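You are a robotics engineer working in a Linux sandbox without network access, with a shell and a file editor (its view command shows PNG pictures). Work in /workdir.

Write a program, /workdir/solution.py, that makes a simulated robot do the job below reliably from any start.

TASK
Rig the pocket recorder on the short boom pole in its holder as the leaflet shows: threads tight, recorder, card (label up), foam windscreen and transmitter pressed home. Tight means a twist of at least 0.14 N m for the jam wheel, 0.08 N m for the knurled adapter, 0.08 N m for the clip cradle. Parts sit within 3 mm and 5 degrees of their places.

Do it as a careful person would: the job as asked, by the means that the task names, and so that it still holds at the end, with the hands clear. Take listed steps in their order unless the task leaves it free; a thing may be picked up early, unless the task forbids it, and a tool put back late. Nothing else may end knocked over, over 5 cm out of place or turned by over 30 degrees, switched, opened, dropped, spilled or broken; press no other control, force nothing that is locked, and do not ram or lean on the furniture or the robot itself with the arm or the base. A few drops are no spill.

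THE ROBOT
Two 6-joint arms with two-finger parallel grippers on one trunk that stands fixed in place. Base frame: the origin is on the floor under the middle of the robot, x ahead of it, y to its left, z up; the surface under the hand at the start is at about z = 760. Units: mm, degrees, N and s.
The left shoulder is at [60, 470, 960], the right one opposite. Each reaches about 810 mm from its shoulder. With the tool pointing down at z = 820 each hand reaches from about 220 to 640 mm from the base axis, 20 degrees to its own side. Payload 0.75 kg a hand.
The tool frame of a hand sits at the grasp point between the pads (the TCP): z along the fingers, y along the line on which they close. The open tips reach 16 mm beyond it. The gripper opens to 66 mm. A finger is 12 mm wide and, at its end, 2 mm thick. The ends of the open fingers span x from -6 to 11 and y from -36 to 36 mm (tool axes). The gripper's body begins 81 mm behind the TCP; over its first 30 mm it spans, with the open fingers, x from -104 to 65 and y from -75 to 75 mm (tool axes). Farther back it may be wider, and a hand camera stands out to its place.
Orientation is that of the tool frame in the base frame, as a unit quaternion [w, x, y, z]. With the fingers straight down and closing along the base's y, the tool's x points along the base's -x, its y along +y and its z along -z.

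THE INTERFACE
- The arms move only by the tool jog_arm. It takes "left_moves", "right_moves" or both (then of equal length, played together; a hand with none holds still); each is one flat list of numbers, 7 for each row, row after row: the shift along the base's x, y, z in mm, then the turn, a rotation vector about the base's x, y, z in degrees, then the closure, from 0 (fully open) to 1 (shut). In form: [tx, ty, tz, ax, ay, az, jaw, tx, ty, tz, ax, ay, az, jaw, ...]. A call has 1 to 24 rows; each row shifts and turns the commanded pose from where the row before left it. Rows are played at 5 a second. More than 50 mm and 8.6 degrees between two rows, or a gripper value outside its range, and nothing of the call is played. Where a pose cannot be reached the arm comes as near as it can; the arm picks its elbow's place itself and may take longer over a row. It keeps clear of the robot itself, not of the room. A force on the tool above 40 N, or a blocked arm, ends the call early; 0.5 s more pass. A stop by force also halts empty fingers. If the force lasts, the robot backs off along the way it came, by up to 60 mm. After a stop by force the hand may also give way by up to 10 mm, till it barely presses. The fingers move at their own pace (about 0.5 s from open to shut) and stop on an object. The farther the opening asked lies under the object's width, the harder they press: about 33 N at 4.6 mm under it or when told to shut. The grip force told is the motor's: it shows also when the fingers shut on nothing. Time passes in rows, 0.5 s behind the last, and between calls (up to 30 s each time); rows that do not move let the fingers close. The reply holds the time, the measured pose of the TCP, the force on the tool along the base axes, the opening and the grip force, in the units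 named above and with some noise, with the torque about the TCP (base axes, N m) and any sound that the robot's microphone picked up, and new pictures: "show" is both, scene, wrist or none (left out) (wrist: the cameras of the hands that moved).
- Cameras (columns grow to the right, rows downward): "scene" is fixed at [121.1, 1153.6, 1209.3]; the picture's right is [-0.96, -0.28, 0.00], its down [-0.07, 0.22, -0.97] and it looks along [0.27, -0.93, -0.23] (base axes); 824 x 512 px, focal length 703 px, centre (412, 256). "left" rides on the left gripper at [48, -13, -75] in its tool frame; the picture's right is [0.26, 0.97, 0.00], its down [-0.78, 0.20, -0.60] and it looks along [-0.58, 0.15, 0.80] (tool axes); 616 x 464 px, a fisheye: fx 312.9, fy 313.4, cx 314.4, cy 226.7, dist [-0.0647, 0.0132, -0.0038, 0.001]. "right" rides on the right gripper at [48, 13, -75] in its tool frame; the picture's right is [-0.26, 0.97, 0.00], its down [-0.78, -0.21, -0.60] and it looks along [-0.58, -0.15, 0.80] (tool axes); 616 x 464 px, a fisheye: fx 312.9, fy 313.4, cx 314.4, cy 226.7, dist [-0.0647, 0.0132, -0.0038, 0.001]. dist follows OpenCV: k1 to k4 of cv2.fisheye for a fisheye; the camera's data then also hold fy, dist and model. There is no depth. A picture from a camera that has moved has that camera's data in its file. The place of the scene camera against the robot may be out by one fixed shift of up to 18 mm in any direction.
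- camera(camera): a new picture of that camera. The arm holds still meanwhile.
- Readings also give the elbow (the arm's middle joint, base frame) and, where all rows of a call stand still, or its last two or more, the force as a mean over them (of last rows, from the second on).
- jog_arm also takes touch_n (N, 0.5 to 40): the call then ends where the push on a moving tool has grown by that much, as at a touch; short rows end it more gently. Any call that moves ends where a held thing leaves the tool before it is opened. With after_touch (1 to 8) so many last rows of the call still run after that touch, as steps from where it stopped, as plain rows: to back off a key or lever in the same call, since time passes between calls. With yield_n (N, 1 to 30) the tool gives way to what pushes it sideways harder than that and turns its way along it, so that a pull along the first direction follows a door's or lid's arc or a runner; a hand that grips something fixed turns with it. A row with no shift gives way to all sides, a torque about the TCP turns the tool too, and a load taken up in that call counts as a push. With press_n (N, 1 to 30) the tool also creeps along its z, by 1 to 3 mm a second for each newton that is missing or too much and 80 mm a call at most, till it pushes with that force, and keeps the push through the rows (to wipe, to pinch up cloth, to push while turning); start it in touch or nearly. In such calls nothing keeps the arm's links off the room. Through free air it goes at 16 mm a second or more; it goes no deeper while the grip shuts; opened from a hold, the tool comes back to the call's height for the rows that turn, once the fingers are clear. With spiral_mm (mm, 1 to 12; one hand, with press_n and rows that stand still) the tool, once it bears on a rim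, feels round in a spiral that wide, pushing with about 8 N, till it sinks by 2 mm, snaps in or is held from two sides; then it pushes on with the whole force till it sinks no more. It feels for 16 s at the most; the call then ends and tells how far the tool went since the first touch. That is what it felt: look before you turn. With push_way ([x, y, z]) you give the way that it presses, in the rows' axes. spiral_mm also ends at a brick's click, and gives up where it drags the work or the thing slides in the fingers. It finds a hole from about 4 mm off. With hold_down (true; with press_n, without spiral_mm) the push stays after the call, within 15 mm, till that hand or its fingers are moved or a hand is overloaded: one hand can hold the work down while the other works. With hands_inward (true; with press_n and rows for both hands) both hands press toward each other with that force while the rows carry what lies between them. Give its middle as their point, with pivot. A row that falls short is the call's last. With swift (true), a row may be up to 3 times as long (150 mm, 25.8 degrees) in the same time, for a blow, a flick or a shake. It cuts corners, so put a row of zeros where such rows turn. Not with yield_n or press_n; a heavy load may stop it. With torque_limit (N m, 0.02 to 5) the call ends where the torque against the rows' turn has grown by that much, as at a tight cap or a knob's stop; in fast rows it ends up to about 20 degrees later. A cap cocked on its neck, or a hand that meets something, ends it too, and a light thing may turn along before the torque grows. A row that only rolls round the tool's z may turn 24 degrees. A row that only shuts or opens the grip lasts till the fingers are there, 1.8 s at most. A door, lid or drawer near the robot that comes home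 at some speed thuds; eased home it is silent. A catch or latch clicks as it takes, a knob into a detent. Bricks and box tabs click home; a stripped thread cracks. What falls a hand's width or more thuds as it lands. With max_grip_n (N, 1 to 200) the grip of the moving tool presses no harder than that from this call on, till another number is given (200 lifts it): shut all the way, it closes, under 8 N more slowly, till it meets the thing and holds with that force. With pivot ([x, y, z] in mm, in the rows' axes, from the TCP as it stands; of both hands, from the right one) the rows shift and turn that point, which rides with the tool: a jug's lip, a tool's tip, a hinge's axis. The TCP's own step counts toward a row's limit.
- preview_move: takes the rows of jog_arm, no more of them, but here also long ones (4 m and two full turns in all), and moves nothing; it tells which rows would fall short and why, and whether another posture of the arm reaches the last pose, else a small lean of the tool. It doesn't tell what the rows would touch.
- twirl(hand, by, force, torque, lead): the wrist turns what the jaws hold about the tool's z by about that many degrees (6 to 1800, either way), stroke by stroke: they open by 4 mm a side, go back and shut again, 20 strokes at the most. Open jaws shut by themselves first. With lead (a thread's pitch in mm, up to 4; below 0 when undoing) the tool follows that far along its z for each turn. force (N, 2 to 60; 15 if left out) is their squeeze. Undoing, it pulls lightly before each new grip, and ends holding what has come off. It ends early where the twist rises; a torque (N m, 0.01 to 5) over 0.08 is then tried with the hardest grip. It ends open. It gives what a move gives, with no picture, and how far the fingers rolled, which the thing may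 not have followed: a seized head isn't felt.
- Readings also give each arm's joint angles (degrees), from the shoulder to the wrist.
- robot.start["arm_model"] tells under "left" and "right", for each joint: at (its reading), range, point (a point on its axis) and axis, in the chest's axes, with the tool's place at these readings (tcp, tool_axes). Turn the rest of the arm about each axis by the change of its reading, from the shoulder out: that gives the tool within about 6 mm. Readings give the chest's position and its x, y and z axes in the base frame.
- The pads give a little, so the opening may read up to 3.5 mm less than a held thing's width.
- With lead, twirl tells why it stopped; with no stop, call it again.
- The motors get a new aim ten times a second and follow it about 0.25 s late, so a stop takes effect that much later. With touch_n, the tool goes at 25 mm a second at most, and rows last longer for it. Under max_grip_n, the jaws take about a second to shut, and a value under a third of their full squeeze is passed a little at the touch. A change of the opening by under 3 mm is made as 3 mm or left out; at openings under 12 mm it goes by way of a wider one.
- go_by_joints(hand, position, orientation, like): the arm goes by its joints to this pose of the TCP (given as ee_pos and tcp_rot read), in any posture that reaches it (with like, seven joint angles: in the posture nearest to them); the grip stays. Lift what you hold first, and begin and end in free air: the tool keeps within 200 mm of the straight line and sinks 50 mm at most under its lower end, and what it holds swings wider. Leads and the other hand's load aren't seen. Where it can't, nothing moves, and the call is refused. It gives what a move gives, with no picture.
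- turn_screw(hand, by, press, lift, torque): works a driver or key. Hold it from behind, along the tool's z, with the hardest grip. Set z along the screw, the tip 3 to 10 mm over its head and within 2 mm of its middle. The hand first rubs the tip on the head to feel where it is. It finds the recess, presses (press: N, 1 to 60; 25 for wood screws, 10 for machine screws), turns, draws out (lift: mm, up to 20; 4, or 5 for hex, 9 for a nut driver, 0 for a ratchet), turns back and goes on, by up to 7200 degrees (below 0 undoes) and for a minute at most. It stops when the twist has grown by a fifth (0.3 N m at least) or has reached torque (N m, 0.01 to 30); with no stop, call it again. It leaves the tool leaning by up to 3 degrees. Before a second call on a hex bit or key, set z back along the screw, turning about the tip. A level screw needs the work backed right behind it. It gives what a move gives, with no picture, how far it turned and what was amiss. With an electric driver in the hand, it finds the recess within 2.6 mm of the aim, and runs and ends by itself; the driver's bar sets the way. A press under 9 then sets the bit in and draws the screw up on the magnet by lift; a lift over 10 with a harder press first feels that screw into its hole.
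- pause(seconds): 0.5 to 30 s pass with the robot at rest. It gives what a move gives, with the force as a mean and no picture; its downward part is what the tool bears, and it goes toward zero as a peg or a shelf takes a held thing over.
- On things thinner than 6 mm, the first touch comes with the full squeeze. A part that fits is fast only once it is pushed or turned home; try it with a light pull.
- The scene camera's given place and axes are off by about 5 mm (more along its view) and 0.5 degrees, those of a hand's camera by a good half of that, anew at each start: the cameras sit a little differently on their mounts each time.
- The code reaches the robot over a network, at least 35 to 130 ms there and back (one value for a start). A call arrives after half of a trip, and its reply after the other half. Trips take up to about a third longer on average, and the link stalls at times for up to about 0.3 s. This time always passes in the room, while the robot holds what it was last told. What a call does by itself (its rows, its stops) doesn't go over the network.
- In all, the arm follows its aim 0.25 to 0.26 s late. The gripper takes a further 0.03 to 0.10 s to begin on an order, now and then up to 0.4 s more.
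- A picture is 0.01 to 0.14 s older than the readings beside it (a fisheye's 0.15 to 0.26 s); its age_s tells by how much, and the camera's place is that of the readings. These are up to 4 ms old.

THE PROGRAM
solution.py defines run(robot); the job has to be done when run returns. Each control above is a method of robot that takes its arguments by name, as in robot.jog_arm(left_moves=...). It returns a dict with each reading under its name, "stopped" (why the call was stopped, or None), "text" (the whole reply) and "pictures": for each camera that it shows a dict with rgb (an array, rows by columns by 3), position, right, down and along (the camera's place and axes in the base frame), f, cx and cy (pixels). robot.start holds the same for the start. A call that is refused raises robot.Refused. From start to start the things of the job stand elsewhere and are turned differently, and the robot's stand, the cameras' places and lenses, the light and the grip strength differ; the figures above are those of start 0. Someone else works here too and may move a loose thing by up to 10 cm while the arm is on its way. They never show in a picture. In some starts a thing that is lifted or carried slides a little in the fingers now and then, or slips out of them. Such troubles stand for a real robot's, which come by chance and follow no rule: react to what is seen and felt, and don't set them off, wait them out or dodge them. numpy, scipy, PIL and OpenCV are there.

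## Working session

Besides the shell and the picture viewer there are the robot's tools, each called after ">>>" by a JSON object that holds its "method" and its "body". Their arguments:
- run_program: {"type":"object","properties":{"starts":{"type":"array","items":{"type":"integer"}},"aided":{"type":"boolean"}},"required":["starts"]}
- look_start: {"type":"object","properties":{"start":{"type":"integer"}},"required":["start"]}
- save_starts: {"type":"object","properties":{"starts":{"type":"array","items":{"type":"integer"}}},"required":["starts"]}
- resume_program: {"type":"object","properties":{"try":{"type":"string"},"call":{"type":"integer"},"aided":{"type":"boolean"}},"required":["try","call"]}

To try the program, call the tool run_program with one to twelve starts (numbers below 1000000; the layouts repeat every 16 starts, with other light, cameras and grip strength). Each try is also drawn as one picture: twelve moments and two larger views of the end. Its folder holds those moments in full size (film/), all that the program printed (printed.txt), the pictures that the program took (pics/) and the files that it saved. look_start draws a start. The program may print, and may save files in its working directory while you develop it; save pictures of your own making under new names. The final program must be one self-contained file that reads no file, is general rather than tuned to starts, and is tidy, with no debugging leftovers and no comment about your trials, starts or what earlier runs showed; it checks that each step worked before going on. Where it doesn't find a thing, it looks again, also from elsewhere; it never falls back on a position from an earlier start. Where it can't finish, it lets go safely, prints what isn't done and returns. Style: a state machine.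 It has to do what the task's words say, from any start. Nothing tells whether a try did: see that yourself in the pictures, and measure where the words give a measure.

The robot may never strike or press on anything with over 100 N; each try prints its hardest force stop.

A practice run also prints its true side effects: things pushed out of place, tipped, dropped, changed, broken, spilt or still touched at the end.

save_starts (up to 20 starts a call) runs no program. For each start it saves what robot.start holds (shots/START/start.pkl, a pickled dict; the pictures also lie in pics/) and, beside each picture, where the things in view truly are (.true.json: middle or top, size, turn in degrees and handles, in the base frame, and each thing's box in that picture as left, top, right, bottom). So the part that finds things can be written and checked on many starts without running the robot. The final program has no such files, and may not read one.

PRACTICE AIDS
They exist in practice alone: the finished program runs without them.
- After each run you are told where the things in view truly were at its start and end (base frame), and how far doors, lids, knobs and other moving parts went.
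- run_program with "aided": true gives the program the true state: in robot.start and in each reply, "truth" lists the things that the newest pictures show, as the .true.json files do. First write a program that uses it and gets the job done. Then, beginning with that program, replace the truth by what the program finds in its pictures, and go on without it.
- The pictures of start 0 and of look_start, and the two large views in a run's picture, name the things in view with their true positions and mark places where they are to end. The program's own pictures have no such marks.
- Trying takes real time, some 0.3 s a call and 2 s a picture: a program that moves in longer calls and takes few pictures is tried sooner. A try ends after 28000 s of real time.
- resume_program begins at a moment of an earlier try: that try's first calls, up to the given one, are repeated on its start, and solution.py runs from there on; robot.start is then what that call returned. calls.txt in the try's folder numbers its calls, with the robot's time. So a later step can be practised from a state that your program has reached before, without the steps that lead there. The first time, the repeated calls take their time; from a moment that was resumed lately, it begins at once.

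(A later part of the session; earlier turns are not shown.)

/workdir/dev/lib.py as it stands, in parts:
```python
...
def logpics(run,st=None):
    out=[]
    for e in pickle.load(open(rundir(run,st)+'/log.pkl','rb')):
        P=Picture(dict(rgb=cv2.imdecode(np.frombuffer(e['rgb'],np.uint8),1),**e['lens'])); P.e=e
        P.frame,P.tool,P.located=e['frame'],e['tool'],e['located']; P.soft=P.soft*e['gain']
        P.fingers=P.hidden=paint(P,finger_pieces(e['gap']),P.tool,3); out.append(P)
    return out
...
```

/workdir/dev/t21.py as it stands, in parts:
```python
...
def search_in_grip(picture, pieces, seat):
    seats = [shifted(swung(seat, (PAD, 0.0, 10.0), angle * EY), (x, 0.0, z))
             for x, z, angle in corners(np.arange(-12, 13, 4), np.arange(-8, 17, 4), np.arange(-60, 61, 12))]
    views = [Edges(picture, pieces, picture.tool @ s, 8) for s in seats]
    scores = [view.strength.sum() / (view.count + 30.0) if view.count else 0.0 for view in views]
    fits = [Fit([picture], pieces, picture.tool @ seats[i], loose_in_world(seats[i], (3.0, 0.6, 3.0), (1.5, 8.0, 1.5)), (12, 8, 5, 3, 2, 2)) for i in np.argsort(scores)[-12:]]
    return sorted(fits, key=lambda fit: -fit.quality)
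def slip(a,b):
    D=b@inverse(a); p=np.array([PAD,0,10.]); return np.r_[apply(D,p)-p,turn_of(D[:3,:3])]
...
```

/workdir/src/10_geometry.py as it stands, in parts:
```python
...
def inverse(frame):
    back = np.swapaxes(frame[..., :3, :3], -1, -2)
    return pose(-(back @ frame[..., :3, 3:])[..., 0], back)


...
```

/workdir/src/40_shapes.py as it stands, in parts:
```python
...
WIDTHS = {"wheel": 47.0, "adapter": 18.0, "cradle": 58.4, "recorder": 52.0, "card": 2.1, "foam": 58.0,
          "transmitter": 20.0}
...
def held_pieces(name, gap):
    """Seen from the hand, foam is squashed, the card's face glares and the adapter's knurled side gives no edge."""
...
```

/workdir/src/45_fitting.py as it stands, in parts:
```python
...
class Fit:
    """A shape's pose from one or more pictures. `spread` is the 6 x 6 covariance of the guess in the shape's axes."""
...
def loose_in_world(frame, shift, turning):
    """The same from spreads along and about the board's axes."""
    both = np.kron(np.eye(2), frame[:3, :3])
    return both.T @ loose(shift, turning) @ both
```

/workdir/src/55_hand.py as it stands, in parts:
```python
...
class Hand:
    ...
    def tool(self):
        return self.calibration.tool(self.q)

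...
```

```bash
cd /workdir/dev; cat > t22.py <<'E'
from t21 import *
import multiprocessing as mp
def one(a):
    run,st=a; out=[]
    L=logpics(run,st)
    for i,P in enumerate(L):
        n=P.e['load']
        if not n or i%2: continue
        seat=P.e['seat']; pieces=held_pieces(n,P.e['gap'])
        fit = Fit([P], pieces, P.tool@seat, loose_in_world(seat, (1.0, 0.4, 1.0), (0.7, 2.0, 0.7)), (5, 3, 2, 2))
        w=search_in_grip(P,pieces,seat)[0]
        out.append((n,run,st,P.e['call'],round(fit.quality,2),round(fit.seen,2),round(w.quality,2),round(w.seen,2),slip(seat,inverse(P.tool)@w.frame)[[0,2,4]].round().astype(int).tolist()))
    return out
if __name__=='__main__':
    cv2.setNumThreads(1)
    R=sum(mp.Pool(2).map(one,[(33,10),(33,13),(35,0),(35,8)],1),[])
    for n in WIDTHS:
        r=[x for x in R if x[0]==n]
        if r: print(n,len(r),'tight',np.percentile([x[4] for x in r],[0,25,50,100]),'gain',np.percentile([x[6]-x[4] for x in r],[0,50,75,100]))
    for x in R:
        if x[6]>x[4]+0.04: print(x)
E
OMP_NUM_THREADS=1 python t22.py
```

```text
wheel 9 tight [0.72 0.76 0.79 0.82] gain [-0.01  0.    0.01  0.01]
adapter 18 tight [0.22 0.43 0.57 0.83] gain [-0.17  0.02  0.1   0.16]
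cradle 15 tight [0.55 0.69 0.73 0.86] gain [0.   0.01 0.02 0.05]
recorder 8 tight [0.66 0.69 0.73 0.77] gain [0.   0.   0.   0.01]
card 8 tight [0.61 0.62 0.7  0.95] gain [-0.29  0.02  0.04  0.1 ]
foam 7 tight [0.31 0.44 0.53 0.87] gain [0.   0.02 0.04 0.26]
('adapter', 33, 10, 242, 0.55, 0.71, 0.64, 0.68, [1, -3, -2])
('foam', 33, 10, 773, 0.31, 0.89, 0.57, 0.77, [-2, -1, -40])
('adapter', 33, 13, 292, 0.22, 1.0, 0.35, 0.81, [11, 12, -7])
('adapter', 33, 13, 320, 0.28, 1.0, 0.42, 0.9, [-9, 17, -7])
('card', 33, 13, 787, 0.7, 0.46, 0.76, 0.55, [-1, 5, 5])
('foam', 33, 13, 860, 0.4, 0.87, 0.47, 0.79, [9, -12, -27])
('adapter', 35, 0, 277, 0.66, 1.0, 0.82, 1.0, [4, 7, 24])
('adapter', 35, 0, 297, 0.5, 0.68, 0.6, 0.63, [1, -5, -4])
('adapter', 35, 8, 244, 0.59, 0.69, 0.7, 0.65, [1, -4, -4])
('adapter', 35, 8, 301, 0.53, 0.74, 0.61, 0.71, [3, -3, 2])
('cradle', 35, 8, 450, 0.7, 0.69, 0.75, 0.69, [1, 1, 0])
('card', 35, 8, 722, 0.71, 0.32, 0.81, 0.31, [0, 1, 1])
```

```bash
cd /workdir; wc -l src/*; ls dev | head -100
```

```text
   188 src/10_geometry.py
   239 src/20_board.py
    99 src/30_calibration.py
   144 src/40_shapes.py
   160 src/45_fitting.py
   168 src/48_finding.py
    58 src/50_room.py
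   249 src/55_hand.py
   217 src/60_bench.py
   242 src/70_handling.py
   253 src/80_rigging.py
   159 src/85_pressing.py
    52 src/90_machine.py
  2228 total
arm0.py
base.py
build.py
e1.py
e10.py
e11.py
e12.py
e13.py
e14.py
e15.py
e16.py
e17.py
e18.py
e19.py
e2.py
e3.py
e4.py
e5.py
e6.py
e7.py
e8.py
e9.py
ed.py
grid0.py
grid1.py
grid2.py
lib.py
loc004.pkl
n.sh
p1.py
rec.py
s.sh
shapefit.py
t1.py
t10.py
t11.py
t12.py
t13.py
t14.py
t15.py
t16.py
t17.py
t18.py
t19.py
t2.py
t20.py
t21.py
t22.py
t3.py
t4.py
t5.py
t6.py
t7.py
t8.py
t9.py
tools.py
x.py
```

```bash
cd /workdir; cat src/0* 2>/dev/null; cat src/10_*; cat src/55_*
```

```text
"""Rig the pocket recorder on the short boom pole.

All planning is done in the frame of the work board (origin in the middle of its top, x away from the robot, z up).
The board's printed grid tells where a hand camera truly is; parts are found by fitting their outlines.
Units are mm, degrees, N and s.
"""
import math

import cv2
import numpy as np
from scipy.spatial import ConvexHull, cKDTree
from scipy.spatial.transform import Rotation

# ----------------------------------------------------------------------------------------------------------------------
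# Geometry
# ----------------------------------------------------------------------------------------------------------------------
EX, EY, EZ = np.eye(3)


class Trouble(Exception):
    """A step did not work; it may be tried again."""


class Lost(Trouble):
    """A part has left the fingers, or the place where it was put."""


def norm(v):
    return np.linalg.norm(v, axis=-1)


def unit(v):
    v = np.asarray(v, float)
    return v / (norm(v)[..., None] + 1e-12)


def wrap(degrees):
    return (np.asarray(degrees) + 180.0) % 360.0 - 180.0


def turn(vector):
    """Rotation matrix of a rotation vector in degrees."""
    return cv2.Rodrigues(np.radians(np.asarray(vector, float)))[0]


def turn_of(matrix):
    """Rotation vector in degrees of a rotation matrix."""
    return np.degrees(Rotation.from_matrix(matrix).as_rotvec())


def about(axis, degrees):
    """Rotation matrices about coordinate axis 0, 1 or 2, for one angle or an array of angles."""
    angle = np.radians(np.asarray(degrees, float))
    i, j = (axis + 1) % 3, (axis + 2) % 3
    out = np.zeros(angle.shape + (3, 3))
    out[..., axis, axis] = 1.0
    out[..., i, i] = out[..., j, j] = np.cos(angle)
    out[..., j, i] = np.sin(angle)
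    out[..., i, j] = -np.sin(angle)
    return out


def pose(position=(0.0, 0.0, 0.0), rotation=None):
    """Homogeneous matrices from positions and rotations."""
    position = np.asarray(position, float)
    rotation = np.eye(3) if rotation is None else np.asarray(rotation, float)
    out = np.zeros(np.broadcast_shapes(position.shape[:-1], rotation.shape[:-2]) + (4, 4))
    out[..., :3, :3] = rotation
    out[..., :3, 3] = position
    out[..., 3, 3] = 1.0
    return out


def inverse(frame):
    back = np.swapaxes(frame[..., :3, :3], -1, -2)
    return pose(-(back @ frame[..., :3, 3:])[..., 0], back)


def apply(frame, points):
    return np.asarray(points, float) @ np.swapaxes(frame[..., :3, :3], -1, -2) + (
        frame[:3, 3] if frame.ndim == 2 else frame[..., None, :3, 3])


def shifted(frame, shift):
    return pose(shift) @ frame


def nudged(frame, step):
    """A frame moved by six numbers (shift and rotation vector) given in its own axes."""
    return frame @ pose(step[:3], turn(step[3:]))


def step_to(frame, other):
    """The six numbers that nudge one frame into another."""
    local = inverse(frame) @ other
    return np.r_[local[:3, 3], turn_of(local[:3, :3])]


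def swung(frame, centre, vector):
    """A frame turned about a point by a rotation vector."""
    return pose(centre, turn(vector)) @ pose(-np.asarray(centre, float)) @ frame


def flat(x, y, z, yaw):
    return pose((x, y, z), about(2, yaw))


def yaw_of(frame):
    return math.degrees(math.atan2(frame[1, 0], frame[0, 0]))


def tilt_of(frame):
    return math.degrees(math.acos(np.clip(frame[2, 2], -1.0, 1.0)))


def between(first, second, share):
    step = step_to(first, second)
    return nudged(first, step * share)


def jacobian(function, x, delta=0.01):
    value = function(x)
    return value, np.stack([(function(x + delta * e) - value) / delta for e in np.eye(len(x))], axis=-1)


class Kinematics:
    """Closed-form model of one arm. Both arms use the joint signs of an arm whose roll axes point outward."""
    JOINTS = [0, 1, 3, 4, 5, 6]

    def __init__(self, model, chest):
        at = np.array(model["at"])[self.JOINTS]
        points = np.array(model["point"])[self.JOINTS] + np.array(chest)
        axes = np.array(model["axis"])[self.JOINTS]
        self.sign = np.ones(6)
        self.sign[0] = np.sign(axes[0, 2])
        self.sign[3] = np.sign(axes[3] @ (points[4] - points[2]))
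        self.sign[5] = np.sign(axes[5] @ np.array(model["tool_axes"][2]))
        self.limits = np.sort(np.array(model["range"])[self.JOINTS] * self.sign[:, None], axis=1)
        self.shoulder = points[1]
        upper = points[2] - points[1]
        self.upper, self.fore = norm(upper), norm(points[4] - points[2])
        self.tool = norm(np.array(model["tcp"]) + np.array(chest) - points[4])
        heading = math.radians(at[0] * self.sign[0])
        ahead = upper[0] * math.cos(heading) + upper[1] * math.sin(heading)
        self.crank = math.degrees(math.atan2(ahead, upper[2])) - at[1]

    def elbow_and_wrist(self, q):
        waist = about(2, q[..., 0])
        elbow = self.shoulder + self.upper * (waist @ about(1, q[..., 1] + self.crank))[..., 2]
        forearm = waist @ about(1, q[..., 1] + q[..., 2])
        return elbow, elbow + self.fore * forearm[..., 2], forearm

    def forward(self, q):
        _, wrist, forearm = self.elbow_and_wrist(q)
        rotation = forearm @ about(2, q[..., 3]) @ about(1, q[..., 4]) @ about(2, q[..., 5])
        return pose(wrist + self.tool * rotation[..., 2], rotation)

    def backward(self, frame):
        """Joint angles for tool frames, always with the wrist bent the same way. Beyond reach the arm is stretched."""
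        rotation = frame[..., :3, :3]
        reach = frame[..., :3, 3] - self.tool * rotation[..., 2] - self.shoulder
        cosine = (norm(reach) ** 2 - self.upper ** 2 - self.fore ** 2) / (2 * self.upper * self.fore)
        bend = np.arccos(np.clip(cosine, -1.0, 1.0))
        waist = np.degrees(np.arctan2(reach[..., 1], reach[..., 0]))
        lift = np.degrees(np.arctan2(norm(reach[..., :2]), reach[..., 2])
                          - np.arctan2(self.fore * np.sin(bend), self.upper + self.fore * np.cos(bend))) - self.crank
        elbow = np.degrees(bend) + self.crank
        rest = np.swapaxes(about(2, waist) @ about(1, lift + elbow), -1, -2) @ rotation
        roll = np.degrees(np.arctan2(rest[..., 1, 2], rest[..., 0, 2]))
        pitch = np.degrees(np.arccos(np.clip(rest[..., 2, 2], -1.0, 1.0)))
        spin = np.degrees(np.arctan2(rest[..., 2, 1], -rest[..., 2, 0]))
        return np.stack([waist, lift, elbow, roll, pitch, spin], axis=-1)

    def slack(self, q):
        """Degrees to the nearest joint limit; elbow and wrist count from bends that still steer well."""
        margin = np.minimum(q - self.limits[:, 0], self.limits[:, 1] - q).min(axis=-1)
        return np.minimum(margin, np.minimum(q[..., 2] - self.crank - 16.0, q[..., 4] - 10.0))

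    def read(self, reply, side):
        """Joint angles from all the rounded readings of a reply."""
        coarse = np.array(reply[side + "_joint angles"])[self.JOINTS] * self.sign
        w, x, y, z = reply[side + "_tcp_rot"]
        told = pose(reply[side + "_ee_pos"], Rotation.from_quat([x, y, z, w]).as_matrix())
        weight = np.array([10.0, 10.0, 10.0, 15.0, 15.0, 15.0])
        error, slope = jacobian(lambda q: step_to(told, self.forward(q)) * weight, coarse)
        return coarse - np.linalg.solve(slope.T @ slope + 20.0 ** 2 * np.eye(6), slope.T @ error)


# ----------------------------------------------------------------------------------------------------------------------
# One arm with its gripper and camera
# ----------------------------------------------------------------------------------------------------------------------
OPEN = 66.0


def sag(q):
    """How far the command must lie from a posture to hold it against gravity."""
    upper, fore, _ = gravity_levers(q)
    none = np.zeros_like(upper)
    return np.stack([none, -0.95 * upper - 0.58 * fore, -0.55 * fore, none, none, none], axis=-1)


def row_between(first, second):
    return np.r_[second[:3, 3] - first[:3, 3], turn_of(second[:3, :3] @ first[:3, :3].T)]


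def tolerances(way, across, along, angle):
    """The matrix that scales an error (shift and turn) by what may be missed across a way, along it and in angle."""
    metric = np.eye(6) / angle
    metric[:3, :3] = np.outer(way, way) / along + (np.eye(3) - np.outer(way, way)) / across
    return metric


class Hand:
    """Friction gives each joint a dead band round its command; every move takes that band up ahead of the joint."""
    PLAY = np.array([0.25, 0.65, 0.52, 0.23, 0.12, 0.28])
    STIFFNESS = np.array([1.2, 3.0, 4.5, 1.8, 1.6, 1.0])
    JUMPINESS = 0.2

    def __init__(self, robot, side, board):
        self.robot, self.side = robot, side
        self.kinematics = Kinematics(robot.start["arm_model"][side], robot.start["chest position"])
        self.calibration = Calibration(self.kinematics, side, board)
        self.snaps = 0
        self.read(robot.start)
        self.aim = self.q + sag(self.q)
        self.jaw = OPEN
        self.squeeze = 200.0
        self.gain = np.ones(3, np.float32)
        self.load, self.seat = None, np.eye(4)

    def read(self, reply):
        self.time = reply["time"]
        self.angles, self.q = reply[self.side + "_joint angles"], self.kinematics.read(reply, self.side)
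        self.gap = reply[self.side + "_finger_gap"]
        self.pinch = reply[self.side + "_finger_force"]
        self.force = np.array(reply[self.side + "_ft_force"])
        self.moment = np.array(reply[self.side + "_moment"])
        self.stopped, self.text = reply.get("stopped"), reply.get("text", "")
        self.snaps += "heard: snap" in self.text

    @property
    def tool(self):
        return self.calibration.tool(self.q)

    @property
    def part(self):
        return self.tool @ self.seat

    @property
    def twist(self):
        """The torque against a clockwise turn about the vertical, with the friction of the last joint."""
        return (self.moment @ self.tool[:3, 2]) / self.tool[2, 2]

    def joints(self, frames):
        """Readings for tool frames near the present posture, with what the latest picture showed."""
        return self.calibration.joints(inverse(self.calibration.remainder(self.q)) @ frames)

    def send(self, aims, jaws, **options):
        """Play commanded postures, one to a row (more where a row would be too long). True if all were played."""
        steps, last = [], self.aim
        for aim, jaw in zip(aims, jaws):
            row = row_between(*self.kinematics.forward(np.array([last, aim])))
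            count = int(max(norm(row[:3]) / 44.0, norm(row[3:]) / 8.0, np.abs(aim - last).max() / 14.0)) + 1
            steps += [(last + (aim - last) * (k + 1) / count, jaw) for k in range(count)]
            last = aim
        for first in range(0, len(steps), 24):
            part = steps[first:first + 24]
            postures = np.array([self.aim] + [aim for aim, _ in part])
            frames = self.kinematics.forward(postures)
            rows = [np.r_[row_between(a, b), np.clip(1.0 - jaw / OPEN, 0.0, 1.0)]
                    for a, b, (_, jaw) in zip(frames, frames[1:], part)]
            try:
                self.read(self.robot.jog_arm(**{self.side + "_moves": [float(x) for x in np.ravel(rows)]}, **options))
            except self.robot.Refused as refusal:
                raise Trouble("a move was refused: %s" % refusal)
            self.aim, self.jaw = part[-1]
            cut_short = self.stopped or "as far as the arm can" in self.text
            if cut_short:
                self.hold_here()
            if self.load and not self.holds(self.load):
                raise Lost("the %s slipped out of the fingers" % self.load)
            if cut_short:
                return False
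        return True

    def hold_here(self):
        """A call that was cut short leaves the command unknown: set it so that the arm stays where it is."""
        self.aim = self.q + sag(self.q)
        frame = self.kinematics.forward(self.aim)
        x, y, z, w = Rotation.from_matrix(frame[:3, :3]).as_quat().tolist()
        try:
            self.robot.go_by_joints(hand=self.side, position=frame[:3, 3].tolist(), orientation=[w, x, y, z],
                                    like=self.angles)
        except self.robot.Refused:
            self.aim = self.q + 0.5 * sag(self.q)

    def holds(self, name):
        """Whether the opening of the shut fingers is that for a part."""
        least = {"card": 0.4, "foam": 22.0}.get(name, WIDTHS[name] - 6.0)
        return least < self.gap < WIDTHS[name] + 3.5

    def strain(self, point, forces):
        """How far the command must run ahead of the joints for a point of the tool to push with these forces."""
        slope = jacobian(lambda q: apply(self.calibration.tool(q), point), self.q)[1]
        return np.degrees(np.asarray(forces, float) @ slope / 1000.0) / self.STIFFNESS

    def follow(self, path, jaw=None, free=True, rest=0, strain=0.0, **options):
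        """Pass through postures, one to a row. In `free` air the outcome corrects what is known of the command."""
        jaw = self.jaw if jaw is None else jaw
        path = np.vstack([self.q, path])
        strain = np.broadcast_to(strain, path[1:].shape)
        ways, anchor, way = [], self.q, np.zeros(6)
        for q in path[1:]:
            moving = np.abs(q - anchor) > 0.1
            way, anchor = np.where(moving, np.sign(q - anchor), way), np.where(moving, q, anchor)
            ways.append(way)
        aims = list(path[1:] + sag(path[1:]) + np.array(ways) * self.PLAY + strain)
        aims = [self.q + sag(self.q) + 0.7 * ways[0] * self.PLAY + strain[0]] + aims + aims[-1:] * rest
        done = self.send(aims, [jaw] * len(aims), **options)
        if done and free:
            offset = self.aim - self.q - sag(self.q)
            went = way * (self.q - path[0]) > 0.15
            lash = np.where(went | (np.ptp(path, axis=0) > 2.0), way * self.PLAY, np.clip(offset, -self.PLAY, self.PLAY))
            self.aim = self.aim + 0.7 * (lash - offset)
        return done

    def line(self, goal, step=10.0, angle=4.0):
        """Postures along the straight way of the tool to a frame."""
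        start = self.tool
        change = step_to(start, goal)
        count = int(max(norm(change[:3]) / step, norm(change[3:]) / angle)) + 1
        return self.joints(np.array([nudged(start, change * (k + 1) / count) for k in range(count)]))

    def slide(self, goal, step=10.0, **options):
        path = self.line(goal, step)
        if self.kinematics.slack(path).min() < -8.0:
            raise Trouble("out of reach")
        return self.follow(path, **options)

    def miss(self, goal, point):
        return small_steps(self.tool @ pose(point), goal @ pose(point))

    def steering(self, point, metric, errors):
        """Joint steps that undo errors of a point of the tool. The large joints jerk, so few of them are used."""
        here = self.tool @ pose(point)
        slope = metric @ jacobian(lambda q: small_steps(here, self.calibration.tool(q) @ pose(point)), self.q)[1]
        errors, choices = np.atleast_2d(errors) @ metric, []
        for used in corners((0, 1), (0, 1), (0, 1)):
            part = slope * np.r_[used, 1, 1, 1]
            steps = errors @ part @ np.linalg.inv(part.T @ part + 0.05 * np.eye(6))
            jerks = (norm(part.T[:3]) ** 2).sum() * self.JUMPINESS ** 2 / 2
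            choices.append((np.mean(norm(errors - steps @ part.T) ** 2) + jerks, steps))
        return min(choices, key=lambda choice: choice[0])[1]

    def settle(self, goal, point=np.zeros(3), way=EZ, across=0.8, along=1.5, angle=1.5, tries=6):
        """Bring a point of the tool to its place within the tolerances across and along a way."""
        metric = tolerances(way, across, along, angle)
        for _ in range(tries):
            error = self.miss(goal, point)
            if norm(metric @ error) < 1.2:
                return True
            if not self.follow(self.q + self.steering(point, metric, error), rest=1):
                return False
        return norm(metric @ self.miss(goal, point)) < 2.0

    def plunge(self, goal, point, way, circles=(), force=0.0):
        """Press a point of the tool along a way toward its place, then rub round it in circles of these radii."""
        error = self.miss(goal, point)
        side = unit(np.cross(way, EX if abs(way[0]) < 0.8 else EY))
        rubs = [np.r_[radius * turn(way * angle) @ side, 0, 0, 0] for radius in circles for angle in range(0, 360, 45)]
        errors = np.array([0.5 * error, error] + [error + rub for rub in rubs] + [error] * bool(rubs))
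        return self.follow(self.q + self.steering(point, tolerances(way, 0.4, 1.5, 2.0), errors), free=False, rest=1,
                           strain=self.strain(point, force * way))

    def push(self, goal, point, way, force, lead=1.5):
        """Push a point of the tool along the line that leads to its place, with about that force."""
        ahead = self.miss(goal, point)[:3] @ way
        target = self.joints(shifted(goal, (lead - ahead) * way))
        self.follow([target], free=False, rest=2, strain=self.strain(point, force * way))
        return self.miss(goal, point)[:3] @ way

    def relax(self):
        """Stop pushing on whatever the tool touches."""
        self.follow([self.q], free=False)

    def wait(self, rows=1, **options):
        return self.send([self.aim] * rows, [self.jaw] * rows, **options)

    def grip(self, jaw, squeeze=200.0):
        """Work the fingers and wait until they stand."""
        self.jaw = jaw
        options = {} if squeeze == self.squeeze else {"max_grip_n": squeeze}
        self.squeeze = squeeze
        for _ in range(4):
            before = self.gap
            self.wait(2, **options)
            pressing = jaw < self.gap and self.pinch > 0.7 * min(squeeze, 22.0)
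            if pressing or abs(self.gap - jaw) < 1.5 or abs(self.gap - before) < 0.4:
                break

    def look(self, cells=0):
        """A picture with the camera's true pose: from the grid where it shows, else from the joints."""
        self.wait(2)
        picture = Picture(self.robot.camera(camera=self.side)["pictures"][self.side])
        picture.frame = self.tool @ self.calibration.mount
        picture.fingers = picture.hidden = paint(picture, finger_pieces(self.gap), self.tool, 14 if cells else 3)
        if self.load:
            picture.hidden = picture.hidden | paint(picture, SHAPES[self.load], self.tool @ self.seat, 8)
        green = is_green(picture.soft) & (picture.hidden == 0)
        if green.sum() > 8000:
            self.gain = (BOARD_GREEN / np.median(picture.soft[green], axis=0)).astype(np.float32)
        grid = GridFit(picture, picture.frame)
        if grid.solve(cells):
            doubt = 1.0 + 2.0 * (len(self.calibration.sightings) < 6)
            away = small_steps(picture.frame, grid.frame)
            if cells or (norm(away[:3]) < 5.0 * doubt and norm(away[3:]) < 1.5 * doubt):
                self.calibration.add_sighting(self.q, grid.frame, grid.information)
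                picture.frame, picture.located = self.tool @ self.calibration.mount, True
                if grid.support > 400:
                    picture.frame = grid.frame
        picture.soft = picture.soft * self.gain
        picture.hidden = picture.fingers
        picture.tool = picture.frame @ inverse(self.calibration.mount)
        return picture

    def find_fingers(self, picture):
        """Learn from the edges of the open fingers how the camera sits on the tool."""
        masked, picture.hidden = picture.hidden, np.zeros_like(picture.hidden)
        camera = inverse(self.calibration.mount)
        fingers = [Piece(apply(camera, piece.points), "dark") for piece in finger_pieces(self.gap)[:2]]
        fit = Fit([picture], fingers, picture.frame, loose(4.0, 0.5), (24, 16, 10, 6, 4, 3, 2, 2))
        picture.hidden = masked
        if fit.quality > 0.3:
            mount = inverse(fit.frame @ camera) @ picture.frame
            axes = np.kron(np.eye(2), mount[:3, :3])
            self.calibration.add_seat(mount, axes @ np.linalg.inv(fit.spread) @ axes.T)
        return fit
```

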